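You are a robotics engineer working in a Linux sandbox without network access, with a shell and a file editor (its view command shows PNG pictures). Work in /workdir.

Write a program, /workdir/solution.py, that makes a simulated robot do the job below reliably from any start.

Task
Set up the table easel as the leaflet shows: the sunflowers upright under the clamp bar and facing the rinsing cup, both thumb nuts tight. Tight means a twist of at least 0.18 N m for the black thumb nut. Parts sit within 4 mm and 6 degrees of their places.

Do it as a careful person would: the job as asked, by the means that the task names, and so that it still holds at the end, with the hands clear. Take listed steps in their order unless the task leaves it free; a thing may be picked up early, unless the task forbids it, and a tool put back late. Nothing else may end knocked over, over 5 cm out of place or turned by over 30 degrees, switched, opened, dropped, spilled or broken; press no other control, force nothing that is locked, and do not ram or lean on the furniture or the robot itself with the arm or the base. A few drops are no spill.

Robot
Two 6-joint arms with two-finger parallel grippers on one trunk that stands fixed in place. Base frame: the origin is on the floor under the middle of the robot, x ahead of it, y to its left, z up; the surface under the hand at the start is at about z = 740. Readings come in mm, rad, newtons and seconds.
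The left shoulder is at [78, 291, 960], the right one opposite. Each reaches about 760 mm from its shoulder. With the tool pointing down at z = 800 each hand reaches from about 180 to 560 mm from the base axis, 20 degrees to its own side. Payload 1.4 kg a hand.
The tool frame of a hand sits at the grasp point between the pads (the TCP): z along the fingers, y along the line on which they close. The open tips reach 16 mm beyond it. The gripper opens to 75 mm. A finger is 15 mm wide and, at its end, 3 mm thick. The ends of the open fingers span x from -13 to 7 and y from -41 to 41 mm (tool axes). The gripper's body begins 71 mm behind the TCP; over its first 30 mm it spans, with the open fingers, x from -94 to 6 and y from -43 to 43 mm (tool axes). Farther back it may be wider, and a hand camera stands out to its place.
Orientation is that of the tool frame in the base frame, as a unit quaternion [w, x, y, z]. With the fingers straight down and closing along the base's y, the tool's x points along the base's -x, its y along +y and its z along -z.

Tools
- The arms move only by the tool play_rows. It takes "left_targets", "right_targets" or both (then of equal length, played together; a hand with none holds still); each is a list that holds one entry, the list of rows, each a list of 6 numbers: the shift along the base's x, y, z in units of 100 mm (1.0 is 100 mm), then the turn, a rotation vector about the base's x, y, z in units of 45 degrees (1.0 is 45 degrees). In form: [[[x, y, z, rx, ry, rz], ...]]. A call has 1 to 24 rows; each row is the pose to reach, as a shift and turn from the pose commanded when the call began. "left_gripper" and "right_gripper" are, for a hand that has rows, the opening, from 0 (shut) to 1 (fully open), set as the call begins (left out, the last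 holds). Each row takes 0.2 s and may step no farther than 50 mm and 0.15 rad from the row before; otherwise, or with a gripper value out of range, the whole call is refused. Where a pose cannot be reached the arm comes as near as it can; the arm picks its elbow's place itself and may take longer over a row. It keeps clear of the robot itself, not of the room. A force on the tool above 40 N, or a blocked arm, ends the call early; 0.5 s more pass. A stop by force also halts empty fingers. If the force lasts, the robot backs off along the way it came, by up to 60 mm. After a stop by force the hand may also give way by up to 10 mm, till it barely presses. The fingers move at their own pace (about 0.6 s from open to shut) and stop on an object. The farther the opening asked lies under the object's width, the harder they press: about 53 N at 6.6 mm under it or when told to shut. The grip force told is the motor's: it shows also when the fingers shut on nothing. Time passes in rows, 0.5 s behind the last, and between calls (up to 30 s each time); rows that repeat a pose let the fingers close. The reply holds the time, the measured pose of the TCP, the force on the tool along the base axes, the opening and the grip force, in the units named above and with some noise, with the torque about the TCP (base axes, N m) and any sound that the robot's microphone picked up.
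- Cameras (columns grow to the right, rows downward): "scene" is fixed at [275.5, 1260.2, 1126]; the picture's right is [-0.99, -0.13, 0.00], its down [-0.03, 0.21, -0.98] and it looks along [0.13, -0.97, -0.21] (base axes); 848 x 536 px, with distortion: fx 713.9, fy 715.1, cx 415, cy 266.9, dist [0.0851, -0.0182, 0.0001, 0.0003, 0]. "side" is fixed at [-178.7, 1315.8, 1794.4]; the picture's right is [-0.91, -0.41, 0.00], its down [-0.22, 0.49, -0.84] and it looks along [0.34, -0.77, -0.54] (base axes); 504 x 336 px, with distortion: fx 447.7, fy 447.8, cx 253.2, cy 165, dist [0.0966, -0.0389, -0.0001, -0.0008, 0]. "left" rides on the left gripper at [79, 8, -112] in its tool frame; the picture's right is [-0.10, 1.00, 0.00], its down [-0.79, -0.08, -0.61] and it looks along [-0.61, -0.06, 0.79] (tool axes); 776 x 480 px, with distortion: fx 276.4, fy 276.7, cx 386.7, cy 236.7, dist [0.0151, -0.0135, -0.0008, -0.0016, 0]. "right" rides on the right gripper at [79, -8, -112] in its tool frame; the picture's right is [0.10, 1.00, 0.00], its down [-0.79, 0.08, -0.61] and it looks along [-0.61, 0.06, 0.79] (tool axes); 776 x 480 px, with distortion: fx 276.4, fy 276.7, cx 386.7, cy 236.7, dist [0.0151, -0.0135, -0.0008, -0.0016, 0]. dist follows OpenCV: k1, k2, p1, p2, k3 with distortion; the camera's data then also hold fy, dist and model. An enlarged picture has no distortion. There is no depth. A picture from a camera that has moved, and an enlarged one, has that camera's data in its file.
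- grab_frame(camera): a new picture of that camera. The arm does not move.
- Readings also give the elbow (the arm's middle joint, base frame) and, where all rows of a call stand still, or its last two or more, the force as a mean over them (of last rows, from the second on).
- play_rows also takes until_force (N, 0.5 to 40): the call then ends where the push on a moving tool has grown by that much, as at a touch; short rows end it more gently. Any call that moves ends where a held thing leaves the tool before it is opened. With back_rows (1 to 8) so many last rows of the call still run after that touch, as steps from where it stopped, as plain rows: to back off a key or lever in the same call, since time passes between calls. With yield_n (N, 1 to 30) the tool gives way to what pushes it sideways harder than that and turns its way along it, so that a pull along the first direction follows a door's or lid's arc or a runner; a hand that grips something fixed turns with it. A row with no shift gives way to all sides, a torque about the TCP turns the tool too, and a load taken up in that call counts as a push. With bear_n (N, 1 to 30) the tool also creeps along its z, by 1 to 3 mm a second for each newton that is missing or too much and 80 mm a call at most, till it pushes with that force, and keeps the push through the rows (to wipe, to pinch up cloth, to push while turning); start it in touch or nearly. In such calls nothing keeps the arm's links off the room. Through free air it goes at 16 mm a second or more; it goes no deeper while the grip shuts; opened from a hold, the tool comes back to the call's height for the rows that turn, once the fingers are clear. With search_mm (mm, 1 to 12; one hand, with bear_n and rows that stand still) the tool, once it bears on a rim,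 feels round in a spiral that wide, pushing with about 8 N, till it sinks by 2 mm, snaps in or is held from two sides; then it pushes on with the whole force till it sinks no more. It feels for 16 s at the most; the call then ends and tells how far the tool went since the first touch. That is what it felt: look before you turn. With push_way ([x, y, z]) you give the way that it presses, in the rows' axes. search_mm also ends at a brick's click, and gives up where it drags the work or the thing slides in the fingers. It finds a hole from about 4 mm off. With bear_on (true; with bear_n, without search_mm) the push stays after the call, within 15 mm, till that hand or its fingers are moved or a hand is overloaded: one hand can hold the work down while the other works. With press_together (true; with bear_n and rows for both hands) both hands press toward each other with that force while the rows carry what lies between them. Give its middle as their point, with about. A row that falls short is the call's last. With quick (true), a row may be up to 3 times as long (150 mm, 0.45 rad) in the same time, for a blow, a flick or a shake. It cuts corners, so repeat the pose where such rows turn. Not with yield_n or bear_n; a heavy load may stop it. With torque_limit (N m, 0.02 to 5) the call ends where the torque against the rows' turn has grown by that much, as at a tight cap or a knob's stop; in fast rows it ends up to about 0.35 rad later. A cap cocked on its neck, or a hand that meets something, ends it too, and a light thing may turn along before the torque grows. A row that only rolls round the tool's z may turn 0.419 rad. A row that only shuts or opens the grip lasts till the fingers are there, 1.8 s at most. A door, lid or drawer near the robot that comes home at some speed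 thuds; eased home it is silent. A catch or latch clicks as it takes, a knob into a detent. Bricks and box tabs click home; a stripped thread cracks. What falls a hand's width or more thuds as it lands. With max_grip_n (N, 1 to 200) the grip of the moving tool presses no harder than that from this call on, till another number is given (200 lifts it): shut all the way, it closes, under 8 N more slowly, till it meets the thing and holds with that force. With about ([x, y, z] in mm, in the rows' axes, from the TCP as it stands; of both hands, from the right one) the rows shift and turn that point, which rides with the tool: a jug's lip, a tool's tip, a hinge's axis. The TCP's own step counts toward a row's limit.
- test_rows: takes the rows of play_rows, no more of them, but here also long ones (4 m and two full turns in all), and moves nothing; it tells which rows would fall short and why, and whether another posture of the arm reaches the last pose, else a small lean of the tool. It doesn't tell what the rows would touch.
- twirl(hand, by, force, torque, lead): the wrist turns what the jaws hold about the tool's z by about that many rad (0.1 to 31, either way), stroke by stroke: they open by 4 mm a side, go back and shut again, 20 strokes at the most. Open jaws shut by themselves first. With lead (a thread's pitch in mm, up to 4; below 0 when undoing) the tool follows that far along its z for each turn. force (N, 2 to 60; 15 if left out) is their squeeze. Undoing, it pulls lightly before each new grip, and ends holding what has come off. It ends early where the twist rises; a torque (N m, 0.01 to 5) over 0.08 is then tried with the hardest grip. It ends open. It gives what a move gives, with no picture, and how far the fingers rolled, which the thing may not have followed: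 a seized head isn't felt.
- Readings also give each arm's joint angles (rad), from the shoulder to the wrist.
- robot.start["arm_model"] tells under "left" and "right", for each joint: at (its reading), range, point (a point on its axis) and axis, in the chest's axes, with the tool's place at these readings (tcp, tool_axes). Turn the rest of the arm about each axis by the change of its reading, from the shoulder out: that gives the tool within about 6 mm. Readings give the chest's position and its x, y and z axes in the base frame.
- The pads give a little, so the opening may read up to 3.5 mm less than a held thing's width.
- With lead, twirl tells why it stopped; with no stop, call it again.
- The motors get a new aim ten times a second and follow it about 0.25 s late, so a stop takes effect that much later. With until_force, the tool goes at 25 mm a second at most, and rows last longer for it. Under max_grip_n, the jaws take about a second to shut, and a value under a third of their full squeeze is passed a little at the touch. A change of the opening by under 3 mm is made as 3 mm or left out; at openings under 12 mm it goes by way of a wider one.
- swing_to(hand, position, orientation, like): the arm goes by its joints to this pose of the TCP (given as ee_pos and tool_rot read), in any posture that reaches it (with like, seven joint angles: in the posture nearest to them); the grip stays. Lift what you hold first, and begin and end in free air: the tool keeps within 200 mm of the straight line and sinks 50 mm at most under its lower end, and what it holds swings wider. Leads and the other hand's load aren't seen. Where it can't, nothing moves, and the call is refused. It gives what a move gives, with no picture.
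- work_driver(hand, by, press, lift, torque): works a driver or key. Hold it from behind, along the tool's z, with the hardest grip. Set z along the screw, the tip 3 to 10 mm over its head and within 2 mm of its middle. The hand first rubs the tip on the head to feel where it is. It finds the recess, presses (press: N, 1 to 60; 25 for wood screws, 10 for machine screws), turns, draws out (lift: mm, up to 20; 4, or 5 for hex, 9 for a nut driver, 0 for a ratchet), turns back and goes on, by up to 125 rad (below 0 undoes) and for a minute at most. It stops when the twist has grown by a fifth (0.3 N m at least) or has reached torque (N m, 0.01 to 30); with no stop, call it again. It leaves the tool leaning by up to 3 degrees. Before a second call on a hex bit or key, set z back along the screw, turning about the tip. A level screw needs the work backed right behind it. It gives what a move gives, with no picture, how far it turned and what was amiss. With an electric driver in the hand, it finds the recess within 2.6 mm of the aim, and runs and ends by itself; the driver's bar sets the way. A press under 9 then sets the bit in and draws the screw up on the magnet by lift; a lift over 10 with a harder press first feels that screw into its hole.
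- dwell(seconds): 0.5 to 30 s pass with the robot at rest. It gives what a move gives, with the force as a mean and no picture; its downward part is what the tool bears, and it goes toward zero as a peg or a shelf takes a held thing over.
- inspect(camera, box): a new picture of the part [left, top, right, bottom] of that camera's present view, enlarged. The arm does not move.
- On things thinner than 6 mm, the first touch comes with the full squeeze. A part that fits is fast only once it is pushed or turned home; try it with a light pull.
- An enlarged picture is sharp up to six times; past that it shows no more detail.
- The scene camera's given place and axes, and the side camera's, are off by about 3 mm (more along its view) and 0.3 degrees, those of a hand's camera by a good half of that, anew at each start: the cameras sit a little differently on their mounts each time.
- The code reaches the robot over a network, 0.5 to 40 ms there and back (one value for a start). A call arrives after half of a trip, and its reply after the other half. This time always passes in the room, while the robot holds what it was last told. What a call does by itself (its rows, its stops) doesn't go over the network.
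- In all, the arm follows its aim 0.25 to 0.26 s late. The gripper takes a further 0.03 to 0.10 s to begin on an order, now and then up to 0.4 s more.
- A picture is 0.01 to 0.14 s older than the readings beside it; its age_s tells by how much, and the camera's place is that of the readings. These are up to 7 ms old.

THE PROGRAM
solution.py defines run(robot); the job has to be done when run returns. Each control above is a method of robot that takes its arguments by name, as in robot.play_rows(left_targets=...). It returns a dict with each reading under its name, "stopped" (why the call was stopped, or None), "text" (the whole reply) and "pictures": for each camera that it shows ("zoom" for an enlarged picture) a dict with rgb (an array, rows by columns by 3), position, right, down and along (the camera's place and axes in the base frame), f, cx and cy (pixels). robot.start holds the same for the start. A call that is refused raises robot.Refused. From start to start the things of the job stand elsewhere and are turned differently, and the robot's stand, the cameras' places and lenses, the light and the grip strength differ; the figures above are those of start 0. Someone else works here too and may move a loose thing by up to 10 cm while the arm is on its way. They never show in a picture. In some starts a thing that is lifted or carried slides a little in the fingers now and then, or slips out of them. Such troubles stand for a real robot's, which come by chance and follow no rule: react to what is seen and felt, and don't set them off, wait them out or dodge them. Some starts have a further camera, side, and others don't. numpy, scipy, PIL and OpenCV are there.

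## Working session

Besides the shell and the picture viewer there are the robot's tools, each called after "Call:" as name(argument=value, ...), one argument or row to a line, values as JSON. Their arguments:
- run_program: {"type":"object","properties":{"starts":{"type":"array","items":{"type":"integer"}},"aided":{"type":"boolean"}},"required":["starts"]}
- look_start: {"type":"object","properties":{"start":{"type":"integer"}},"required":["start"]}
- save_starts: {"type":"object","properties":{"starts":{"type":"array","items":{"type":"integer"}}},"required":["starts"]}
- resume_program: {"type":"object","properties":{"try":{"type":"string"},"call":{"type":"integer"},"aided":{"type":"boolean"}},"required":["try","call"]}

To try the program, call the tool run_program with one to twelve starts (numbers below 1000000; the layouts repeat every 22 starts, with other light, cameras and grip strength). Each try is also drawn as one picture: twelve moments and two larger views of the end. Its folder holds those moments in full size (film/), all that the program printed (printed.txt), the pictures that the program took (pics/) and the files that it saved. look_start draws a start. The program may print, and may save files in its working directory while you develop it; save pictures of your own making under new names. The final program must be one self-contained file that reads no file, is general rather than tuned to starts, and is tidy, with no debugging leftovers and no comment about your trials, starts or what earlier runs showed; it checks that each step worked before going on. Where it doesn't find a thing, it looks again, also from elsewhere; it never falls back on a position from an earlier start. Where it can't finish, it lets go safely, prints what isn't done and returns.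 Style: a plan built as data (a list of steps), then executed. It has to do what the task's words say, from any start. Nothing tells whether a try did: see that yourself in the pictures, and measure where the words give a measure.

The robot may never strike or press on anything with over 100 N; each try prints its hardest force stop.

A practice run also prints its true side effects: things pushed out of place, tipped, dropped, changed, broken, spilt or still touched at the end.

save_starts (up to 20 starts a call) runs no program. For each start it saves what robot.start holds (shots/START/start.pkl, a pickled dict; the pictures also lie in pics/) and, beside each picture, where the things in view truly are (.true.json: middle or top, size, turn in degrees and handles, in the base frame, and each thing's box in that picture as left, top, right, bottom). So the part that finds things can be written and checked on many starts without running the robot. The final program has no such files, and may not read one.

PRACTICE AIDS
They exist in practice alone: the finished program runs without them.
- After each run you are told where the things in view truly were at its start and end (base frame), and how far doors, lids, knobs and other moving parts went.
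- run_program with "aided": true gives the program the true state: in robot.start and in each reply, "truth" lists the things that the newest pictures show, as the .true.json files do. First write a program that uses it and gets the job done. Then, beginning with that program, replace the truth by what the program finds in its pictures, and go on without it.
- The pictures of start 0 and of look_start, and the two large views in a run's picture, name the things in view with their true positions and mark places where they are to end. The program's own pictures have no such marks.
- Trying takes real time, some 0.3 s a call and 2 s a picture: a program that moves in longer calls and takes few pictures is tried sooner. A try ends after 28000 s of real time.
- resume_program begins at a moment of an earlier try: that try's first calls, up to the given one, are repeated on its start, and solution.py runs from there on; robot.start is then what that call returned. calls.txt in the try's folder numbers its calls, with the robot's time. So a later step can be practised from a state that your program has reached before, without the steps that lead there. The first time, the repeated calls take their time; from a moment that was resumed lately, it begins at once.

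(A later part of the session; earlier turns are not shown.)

Call:
run_program(
  starts=[24,25,26,27,28,29,30,31,32,33,34,35],
)

```text
start 24: the program ran to its end; ended at 1053 s after 813 calls; force stops 0; side effects: none; picture: runs/024_start24/film.png
truly, at the start (base frame, mm): easel foot middle [522.0, 47.0, 760.0], turned 175.0 degrees; easel upright middle [490.0, 182.0, 747.0], turned -94.0 degrees; easel upright middle [490.0, 280.0, 747.0], turned -92.0 degrees; easel ledge middle [354.0, -253.0, 753.0], turned -95.0 degrees; sunflower canvas middle [609.0, -300.0, 811.0], turned -123.0 degrees; dark clamp bar middle [467.0, -321.0, 749.0], turned 86.0 degrees; easel head bar middle [497.0, 490.0, 747.0], turned 162.0 degrees; rinsing cup middle [364.0, 381.0, 765.0], turned 77.0 degrees; black thumb nut middle [708.0, 233.0, 747.0], turned 80.0 degrees; black thumb nut middle [321.0, 201.0, 747.0], turned 146.0 degrees; canvas block middle [609.0, -300.0, 749.0], turned -123.0 degrees
truly, at the end (base frame, mm): easel foot middle [438.0, -5.0, 760.0], turned -91.0 degrees; easel upright middle [462.0, -65.0, 873.0], turned -91.0 degrees; easel upright middle [463.0, 54.0, 873.0], turned -90.0 degrees; easel ledge middle [452.0, -5.0, 819.0], turned -91.0 degrees; sunflower canvas middle [440.0, -4.0, 883.0], turned -91.0 degrees; dark clamp bar middle [450.0, -5.0, 949.0], turned -91.0 degrees; easel head bar middle [463.0, -5.0, 987.0], turned 89.0 degrees; rinsing cup middle [389.0, -5.0, 771.0], turned -159.0 degrees; black thumb nut middle [461.0, -65.0, 1001.0], turned 50.0 degrees; black thumb nut middle [463.0, 54.0, 1001.0], turned -161.0 degrees
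done (no side) | 0 setbacks []

start 25: the program ran to its end; ended at 1217 s after 957 calls; force stops 0; side effects: none; picture: runs/024_start25/film.png
truly, at the start (base frame, mm): easel foot middle [549.0, -142.0, 760.0], turned -48.0 degrees; easel upright middle [543.0, 31.0, 747.0], turned -90.0 degrees; easel upright middle [499.0, 85.0, 747.0], turned -90.0 degrees; easel ledge middle [480.0, -529.0, 753.0], turned -94.0 degrees; sunflower canvas middle [611.0, -476.0, 811.0], turned -116.0 degrees; dark clamp bar middle [416.0, -352.0, 749.0], turned -168.0 degrees; easel head bar middle [561.0, 183.0, 747.0], turned -178.0 degrees; rinsing cup middle [527.0, 308.0, 765.0], turned 27.0 degrees; black thumb nut middle [375.0, -91.0, 747.0], turned -25.0 degrees; black thumb nut middle [345.0, 158.0, 747.0], turned -137.0 degrees; black rim ring middle [420.0, 700.0, 748.0], turned -90.0 degrees; canvas block middle [611.0, -476.0, 749.0], turned -116.0 degrees
truly, at the end (base frame, mm): easel foot middle [480.0, -182.0, 760.0], turned -167.0 degrees; easel upright middle [428.0, -219.0, 874.0], turned -167.0 degrees; easel upright middle [544.0, -192.0, 874.0], turned -166.0 degrees; easel ledge middle [484.0, -195.0, 819.0], turned -167.0 degrees; sunflower canvas middle [482.0, -184.0, 883.0], turned -167.0 degrees; dark clamp bar middle [483.0, -193.0, 949.0], turned -167.0 degrees; easel head bar middle [485.0, -205.0, 987.0], turned -167.0 degrees; rinsing cup middle [470.0, -134.0, 771.0], turned -49.0 degrees; black thumb nut middle [428.0, -218.0, 1001.0], turned 24.0 degrees; black thumb nut middle [544.0, -191.0, 1001.0], turned -154.0 degrees; black rim ring middle [420.0, 700.0, 748.0], turned -90.0 degrees
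done (no side) | 1 setbacks ['put the second upright into the foot: the post slipped out of the fingers']

start 26: the program ran to its end; ended at 1114 s after 915 calls; force stops 0; side effects: none; picture: runs/024_start26/film.png
truly, at the start (base frame, mm): easel foot middle [559.0, -167.0, 760.0], turned -106.0 degrees; easel upright middle [489.0, 2.0, 747.0], turned -92.0 degrees; easel upright middle [539.0, 78.0, 747.0], turned -102.0 degrees; easel ledge middle [379.0, -381.0, 753.0], turned -78.0 degrees; sunflower canvas middle [651.0, -453.0, 811.0], turned -98.0 degrees; dark clamp bar middle [513.0, -417.0, 749.0], turned 60.0 degrees; easel head bar middle [445.0, 159.0, 747.0], turned -170.0 degrees; rinsing cup middle [444.0, 244.0, 765.0], turned 6.0 degrees; black thumb nut middle [396.0, -126.0, 747.0], turned -47.0 degrees; black thumb nut middle [634.0, 346.0, 747.0], turned 92.0 degrees; black rim ring middle [420.0, 700.0, 748.0], turned -90.0 degrees
truly, at the end (base frame, mm): easel foot middle [509.0, -214.0, 760.0], turned -46.0 degrees; easel upright middle [485.0, -154.0, 873.0], turned -46.0 degrees; easel upright middle [567.0, -240.0, 873.0], turned -46.0 degrees; easel ledge middle [519.0, -205.0, 819.0], turned -46.0 degrees; sunflower canvas middle [511.0, -213.0, 883.0], turned -46.0 degrees; dark clamp bar middle [517.0, -206.0, 949.0], turned -46.0 degrees; easel head bar middle [526.0, -197.0, 987.0], turned 133.0 degrees; rinsing cup middle [473.0, -248.0, 771.0], turned -45.0 degrees; black thumb nut middle [485.0, -155.0, 1001.0], turned -6.0 degrees; black thumb nut middle [567.0, -241.0, 1001.0], turned -80.0 degrees; black rim ring middle [420.0, 700.0, 748.0], turned -90.0 degrees
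done | 0 setbacks []

start 27: the program ran to its end; ended at 1180 s after 946 calls; force stops 0; side effects: none; picture: runs/024_start27/film.png
truly, at the start (base frame, mm): easel foot middle [441.0, -90.0, 760.0], turned 174.0 degrees; easel upright middle [433.0, 66.0, 747.0], turned -102.0 degrees; easel upright middle [511.0, 156.0, 747.0], turned -83.0 degrees; easel ledge middle [312.0, -341.0, 753.0], turned 86.0 degrees; sunflower canvas middle [583.0, -333.0, 811.0], turned -113.0 degrees; dark clamp bar middle [433.0, -291.0, 749.0], turned 118.0 degrees; easel head bar middle [416.0, 250.0, 747.0], turned 19.0 degrees; rinsing cup middle [566.0, 329.0, 765.0], turned 174.0 degrees; black thumb nut middle [317.0, 393.0, 747.0], turned 122.0 degrees; black thumb nut middle [283.0, 308.0, 747.0], turned 92.0 degrees; canvas block middle [583.0, -333.0, 749.0], turned -113.0 degrees
truly, at the end (base frame, mm): easel foot middle [442.0, -87.0, 760.0], turned 150.0 degrees; easel upright middle [378.0, -78.0, 874.0], turned 151.0 degrees; easel upright middle [482.0, -137.0, 874.0], turned -29.0 degrees; easel ledge middle [435.0, -98.0, 819.0], turned 150.0 degrees; sunflower canvas middle [442.0, -89.0, 882.0], turned 150.0 degrees; dark clamp bar middle [437.0, -96.0, 949.0], turned 150.0 degrees; easel head bar middle [430.0, -106.0, 987.0], turned -29.0 degrees; rinsing cup middle [466.0, -44.0, 771.0], turned 77.0 degrees; black thumb nut middle [483.0, -136.0, 1001.0], turned 67.0 degrees; black thumb nut middle [379.0, -77.0, 1001.0], turned -21.0 degrees; black rim ring middle [370.0, 800.0, 748.0], turned -90.0 degrees
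done | 0 setbacks []

start 28: the program ran to its end; ended at 1208 s after 878 calls; force stops 0; side effects: none; picture: runs/024_start28/film.png
truly, at the start (base frame, mm): easel foot middle [407.0, -172.0, 760.0], turned -22.0 degrees; easel upright middle [473.0, 11.0, 747.0], turned -92.0 degrees; easel upright middle [448.0, 62.0, 747.0], turned -91.0 degrees; easel ledge middle [308.0, -459.0, 753.0], turned 86.0 degrees; sunflower canvas middle [537.0, -454.0, 811.0], turned -78.0 degrees; dark clamp bar middle [402.0, -418.0, 749.0], turned -104.0 degrees; easel head bar middle [421.0, 210.0, 747.0], turned -66.0 degrees; rinsing cup middle [550.0, 174.0, 765.0], turned -88.0 degrees; black thumb nut middle [503.0, 344.0, 747.0], turned 130.0 degrees; black thumb nut middle [293.0, 180.0, 747.0], turned 170.0 degrees; canvas block middle [537.0, -454.0, 749.0], turned -78.0 degrees
truly, at the end (base frame, mm): easel foot middle [458.0, -172.0, 760.0], turned 42.0 degrees; easel upright middle [486.0, -115.0, 874.0], turned -138.0 degrees; easel upright middle [397.0, -195.0, 874.0], turned -138.0 degrees; easel ledge middle [449.0, -162.0, 819.0], turned 42.0 degrees; sunflower canvas middle [457.0, -169.0, 883.0], turned 42.0 degrees; dark clamp bar middle [450.0, -164.0, 949.0], turned 42.0 degrees; easel head bar middle [443.0, -156.0, 987.0], turned -138.0 degrees; rinsing cup middle [491.0, -210.0, 771.0], turned -42.0 degrees; black thumb nut middle [486.0, -115.0, 1001.0], turned -58.0 degrees; black thumb nut middle [398.0, -195.0, 1001.0], turned 89.0 degrees; canvas block middle [536.0, -454.0, 749.0], turned -78.0 degrees
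done (no side) | 1 setbacks ['slide the ledge down the uprights: the ledge is not where it was expected']

start 29: the program ran to its end; ended at 1121 s after 897 calls; force stops 0; side effects: none; picture: runs/024_start29/film.png
truly, at the start (base frame, mm): easel foot middle [534.0, -44.0, 760.0], turned -110.0 degrees; easel upright middle [508.0, 127.0, 747.0], turned -86.0 degrees; easel upright middle [449.0, 192.0, 747.0], turned -89.0 degrees; easel ledge middle [325.0, -395.0, 753.0], turned 80.0 degrees; sunflower canvas middle [607.0, -353.0, 811.0], turned -57.0 degrees; dark clamp bar middle [447.0, -470.0, 749.0], turned -77.0 degrees; easel head bar middle [368.0, 252.0, 747.0], turned 174.0 degrees; rinsing cup middle [598.0, 353.0, 765.0], turned -53.0 degrees; black thumb nut middle [415.0, 409.0, 747.0], turned 63.0 degrees; black thumb nut middle [389.0, 331.0, 747.0], turned 50.0 degrees; canvas block middle [607.0, -353.0, 749.0], turned -57.0 degrees
truly, at the end (base frame, mm): easel foot middle [379.0, -22.0, 760.0], turned 92.0 degrees; easel upright middle [357.0, -82.0, 874.0], turned -89.0 degrees; easel upright middle [353.0, 37.0, 874.0], turned -89.0 degrees; easel ledge middle [366.0, -23.0, 819.0], turned 92.0 degrees; sunflower canvas middle [378.0, -21.0, 883.0], turned 92.0 degrees; dark clamp bar middle [368.0, -22.0, 949.0], turned 92.0 degrees; easel head bar middle [356.0, -23.0, 987.0], turned 92.0 degrees; rinsing cup middle [429.0, -21.0, 771.0], turned -123.0 degrees; black thumb nut middle [358.0, -82.0, 1001.0], turned 75.0 degrees; black thumb nut middle [355.0, 37.0, 1001.0], turned -76.0 degrees; black rim ring middle [370.0, 800.0, 748.0], turned -90.0 degrees
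done | 1 setbacks ['slide the clamp bar onto the canvas: the clamp is not where it was expected']

start 30: the program ran to its end; ended at 928 s after 409 calls; force stops 0; side effects: none; picture: runs/024_start30/film.png
truly, at the start (base frame, mm): easel foot middle [536.0, -32.0, 760.0], turned 77.0 degrees; easel upright middle [449.0, 125.0, 747.0], turned -90.0 degrees; easel upright middle [445.0, 187.0, 747.0], turned -82.0 degrees; easel ledge middle [339.0, -190.0, 753.0], turned -77.0 degrees; sunflower canvas middle [575.0, -308.0, 811.0], turned -92.0 degrees; dark clamp bar middle [377.0, -444.0, 749.0], turned -59.0 degrees; easel head bar middle [505.0, 453.0, 747.0], turned 29.0 degrees; rinsing cup middle [636.0, 223.0, 765.0], turned 164.0 degrees; black thumb nut middle [432.0, 359.0, 747.0], turned -6.0 degrees; black thumb nut middle [334.0, 322.0, 747.0], turned 107.0 degrees; canvas block middle [575.0, -308.0, 749.0], turned -92.0 degrees
truly, at the end (base frame, mm): easel foot middle [367.0, 3.0, 760.0], turned 91.0 degrees; easel upright middle [341.0, 63.0, 874.0], turned -89.0 degrees; easel upright middle [343.0, -57.0, 874.0], turned -89.0 degrees; easel ledge middle [538.0, -182.0, 762.0], turned 58.0 degrees; sunflower canvas middle [577.0, -309.0, 811.0], turned -92.0 degrees; dark clamp bar middle [377.0, -444.0, 749.0], turned -59.0 degrees; easel head bar middle [505.0, 453.0, 747.0], turned 29.0 degrees; rinsing cup middle [636.0, 223.0, 765.0], turned 164.0 degrees; black thumb nut middle [432.0, 359.0, 747.0], turned -6.0 degrees; black thumb nut middle [334.0, 322.0, 747.0], turned 107.0 degrees; black rim ring middle [370.0, 800.0, 748.0], turned -90.0 degrees
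GAVE UP: slide the ledge down the uprights | 8 setbacks ['slide the ledge down the uprights: the ledge is not where it was expected', 'slide the ledge down the uprights: the ledge slipped out of the fingers']

start 31: the program ran to its end; ended at 1210 s after 935 calls; force stops 0; side effects: none; picture: runs/024_start31/film.png
truly, at the start (base frame, mm): easel foot middle [556.0, -105.0, 760.0], turned -6.0 degrees; easel upright middle [553.0, 29.0, 747.0], turned -90.0 degrees; easel upright middle [537.0, 90.0, 747.0], turned -91.0 degrees; easel ledge middle [366.0, -391.0, 753.0], turned 79.0 degrees; sunflower canvas middle [632.0, -372.0, 811.0], turned -102.0 degrees; dark clamp bar middle [502.0, -378.0, 749.0], turned -84.0 degrees; easel head bar middle [481.0, 146.0, 747.0], turned -7.0 degrees; rinsing cup middle [745.0, 146.0, 765.0], turned 38.0 degrees; black thumb nut middle [517.0, 256.0, 747.0], turned -117.0 degrees; black thumb nut middle [339.0, -174.0, 747.0], turned 122.0 degrees; black rim ring middle [420.0, 700.0, 748.0], turned -90.0 degrees; canvas block middle [632.0, -372.0, 749.0], turned -102.0 degrees
truly, at the end (base frame, mm): easel foot middle [477.0, -129.0, 760.0], turned -13.0 degrees; easel upright middle [541.0, -119.0, 874.0], turned 167.0 degrees; easel upright middle [425.0, -91.0, 874.0], turned 167.0 degrees; easel ledge middle [480.0, -115.0, 819.0], turned -13.0 degrees; sunflower canvas middle [477.0, -127.0, 883.0], turned -13.0 degrees; dark clamp bar middle [480.0, -117.0, 949.0], turned -13.0 degrees; easel head bar middle [482.0, -107.0, 987.0], turned -14.0 degrees; rinsing cup middle [466.0, -178.0, 771.0], turned -19.0 degrees; black thumb nut middle [425.0, -92.0, 1001.0],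 turned -118.0 degrees; black thumb nut middle [541.0, -120.0, 1001.0], turned 49.0 degrees; black rim ring middle [420.0, 700.0, 748.0], turned -90.0 degrees
done | 1 setbacks ['stand the foot within reach: the foot is not where it was expected']

start 32: the program ran to its end; ended at 1075 s after 801 calls; force stops 0; side effects: none; picture: runs/024_start32/film.png
truly, at the start (base frame, mm): easel foot middle [486.0, 19.0, 760.0], turned -170.0 degrees; easel upright middle [422.0, 165.0, 747.0], turned -92.0 degrees; easel upright middle [392.0, 249.0, 747.0], turned -87.0 degrees; easel ledge middle [304.0, -120.0, 753.0], turned 90.0 degrees; sunflower canvas middle [546.0, -279.0, 811.0], turned -102.0 degrees; dark clamp bar middle [436.0, -303.0, 749.0], turned 96.0 degrees; easel head bar middle [305.0, 348.0, 747.0], turned -161.0 degrees; rinsing cup middle [307.0, 454.0, 765.0], turned 100.0 degrees; black thumb nut middle [405.0, 419.0, 747.0], turned 4.0 degrees; black thumb nut middle [538.0, 354.0, 747.0], turned -45.0 degrees; canvas block middle [546.0, -279.0, 749.0], turned -102.0 degrees
truly, at the end (base frame, mm): easel foot middle [463.0, 216.0, 760.0], turned -152.0 degrees; easel upright middle [527.0, 223.0, 873.0], turned -152.0 degrees; easel upright middle [422.0, 167.0, 873.0], turned -152.0 degrees; easel ledge middle [469.0, 204.0, 819.0], turned -152.0 degrees; sunflower canvas middle [466.0, 215.0, 883.0], turned -152.0 degrees; dark clamp bar middle [469.0, 206.0, 949.0], turned -152.0 degrees; easel head bar middle [474.0, 195.0, 987.0], turned -152.0 degrees; rinsing cup middle [440.0, 260.0, 771.0], turned -22.0 degrees; black thumb nut middle [527.0, 223.0, 1001.0], turned 29.0 degrees; black thumb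 nut middle [422.0, 167.0, 1001.0], turned -34.0 degrees; black rim ring middle [320.0, 850.0, 748.0], turned -90.0 degrees
done (no side) | 0 setbacks []

start 33: the program ran to its end; ended at 1112 s after 859 calls; force stops 0; side effects: none; picture: runs/024_start33/film.png
truly, at the start (base frame, mm): easel foot middle [610.0, -94.0, 760.0], turned 105.0 degrees; easel upright middle [567.0, 90.0, 747.0], turned -89.0 degrees; easel upright middle [549.0, 135.0, 747.0], turned -90.0 degrees; easel ledge middle [427.0, -317.0, 753.0], turned -95.0 degrees; sunflower canvas middle [684.0, -417.0, 811.0], turned -120.0 degrees; dark clamp bar middle [528.0, -394.0, 749.0], turned -82.0 degrees; easel head bar middle [551.0, 406.0, 747.0], turned -148.0 degrees; rinsing cup middle [540.0, 293.0, 765.0], turned 170.0 degrees; black thumb nut middle [467.0, 222.0, 747.0], turned 117.0 degrees; black thumb nut middle [410.0, 229.0, 747.0], turned 81.0 degrees; black rim ring middle [470.0, 750.0, 748.0], turned -90.0 degrees
truly, at the end (base frame, mm): easel foot middle [492.0, -48.0, 760.0], turned 150.0 degrees; easel upright middle [533.0, -98.0, 874.0], turned -29.0 degrees; easel upright middle [429.0, -39.0, 874.0], turned -29.0 degrees; easel ledge middle [486.0, -59.0, 819.0], turned 150.0 degrees; sunflower canvas middle [490.0, -50.0, 883.0], turned 151.0 degrees; dark clamp bar middle [487.0, -57.0, 949.0], turned 150.0 degrees; easel head bar middle [481.0, -67.0, 987.0], turned 151.0 degrees; rinsing cup middle [517.0, -4.0, 771.0], turned 80.0 degrees; black thumb nut middle [429.0, -38.0, 1001.0], turned 110.0 degrees; black thumb nut middle [533.0, -97.0, 1001.0], turned 79.0 degrees; black rim ring middle [470.0, 750.0, 748.0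], turned -90.0 degrees
done (no side) | 0 setbacks []

start 34: the program ran to its end; ended at 1262 s after 923 calls; force stops 0; side effects: none; picture: runs/024_start34/film.png
truly, at the start (base frame, mm): easel foot middle [510.0, -119.0, 760.0], turned -120.0 degrees; easel upright middle [494.0, 68.0, 747.0], turned -89.0 degrees; easel upright middle [483.0, 143.0, 747.0], turned -89.0 degrees; easel ledge middle [397.0, -421.0, 753.0], turned -80.0 degrees; sunflower canvas middle [637.0, -415.0, 811.0], turned -78.0 degrees; dark clamp bar middle [530.0, -393.0, 749.0], turned -89.0 degrees; easel head bar middle [519.0, 209.0, 747.0], turned 4.0 degrees; rinsing cup middle [675.0, 223.0, 765.0], turned -152.0 degrees; black thumb nut middle [467.0, 276.0, 747.0], turned -144.0 degrees; black thumb nut middle [373.0, 213.0, 747.0], turned -158.0 degrees
truly, at the end (base frame, mm): easel foot middle [459.0, -76.0, 760.0], turned 136.0 degrees; easel upright middle [400.0, -52.0, 874.0], turned 136.0 degrees; easel upright middle [486.0, -134.0, 874.0], turned 136.0 degrees; easel ledge middle [450.0, -86.0, 819.0], turned 136.0 degrees; sunflower canvas middle [460.0, -78.0, 882.0], turned 136.0 degrees; dark clamp bar middle [452.0, -84.0, 948.0], turned 136.0 degrees; easel head bar middle [443.0, -92.0, 987.0], turned -43.0 degrees; rinsing cup middle [493.0, -39.0, 771.0], turned 109.0 degrees; black thumb nut middle [401.0, -51.0, 1001.0], turned -108.0 degrees; black thumb nut middle [487.0, -133.0, 1001.0], turned 153.0 degrees; black rim ring middle [420.0, 750.0, 748.0], turned -90.0 degrees
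done (no side) | 1 setbacks ['stand the foot within reach: the foot is not where it was expected']

start 35: the program ran to its end; ended at 1140 s after 909 calls; force stops 0; side effects: none; picture: runs/024_start35/film.png
truly, at the start (base frame, mm): easel foot middle [440.0, -172.0, 760.0], turned -106.0 degrees; easel upright middle [416.0, 15.0, 747.0], turned -84.0 degrees; easel upright middle [448.0, 120.0, 747.0], turned -96.0 degrees; easel ledge middle [295.0, -470.0, 753.0], turned 83.0 degrees; sunflower canvas middle [505.0, -478.0, 811.0], turned -93.0 degrees; dark clamp bar middle [397.0, -436.0, 749.0], turned -76.0 degrees; easel head bar middle [491.0, 199.0, 747.0], turned -170.0 degrees; rinsing cup middle [609.0, 11.0, 765.0], turned 79.0 degrees; black thumb nut middle [362.0, 246.0, 747.0], turned -34.0 degrees; black thumb nut middle [257.0, 285.0, 747.0], turned -3.0 degrees
truly, at the end (base frame, mm): easel foot middle [399.0, -162.0, 760.0], turned -46.0 degrees; easel upright middle [458.0, -188.0, 873.0], turned -46.0 degrees; easel upright middle [376.0, -101.0, 873.0], turned -46.0 degrees; easel ledge middle [409.0, -152.0, 819.0], turned -46.0 degrees; sunflower canvas middle [400.0, -159.0, 883.0], turned -46.0 degrees; dark clamp bar middle [408.0, -153.0, 949.0], turned -46.0 degrees; easel head bar middle [417.0, -145.0, 987.0], turned 133.0 degrees; rinsing cup middle [364.0, -196.0, 771.0], turned 21.0 degrees; black thumb nut middle [376.0, -102.0, 1001.0], turned -23.0 degrees; black thumb nut middle [458.0, -188.0, 1001.0], turned -66.0 degrees; black rim ring middle [320.0, 700.0, 748.0], turned -90.0 degrees; canvas block middle [501.0, -478.0, 749.0], turned -93.0 degrees
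done | 1 setbacks ['set the rinsing cup in its recess: the cup is not where it was expected']
```

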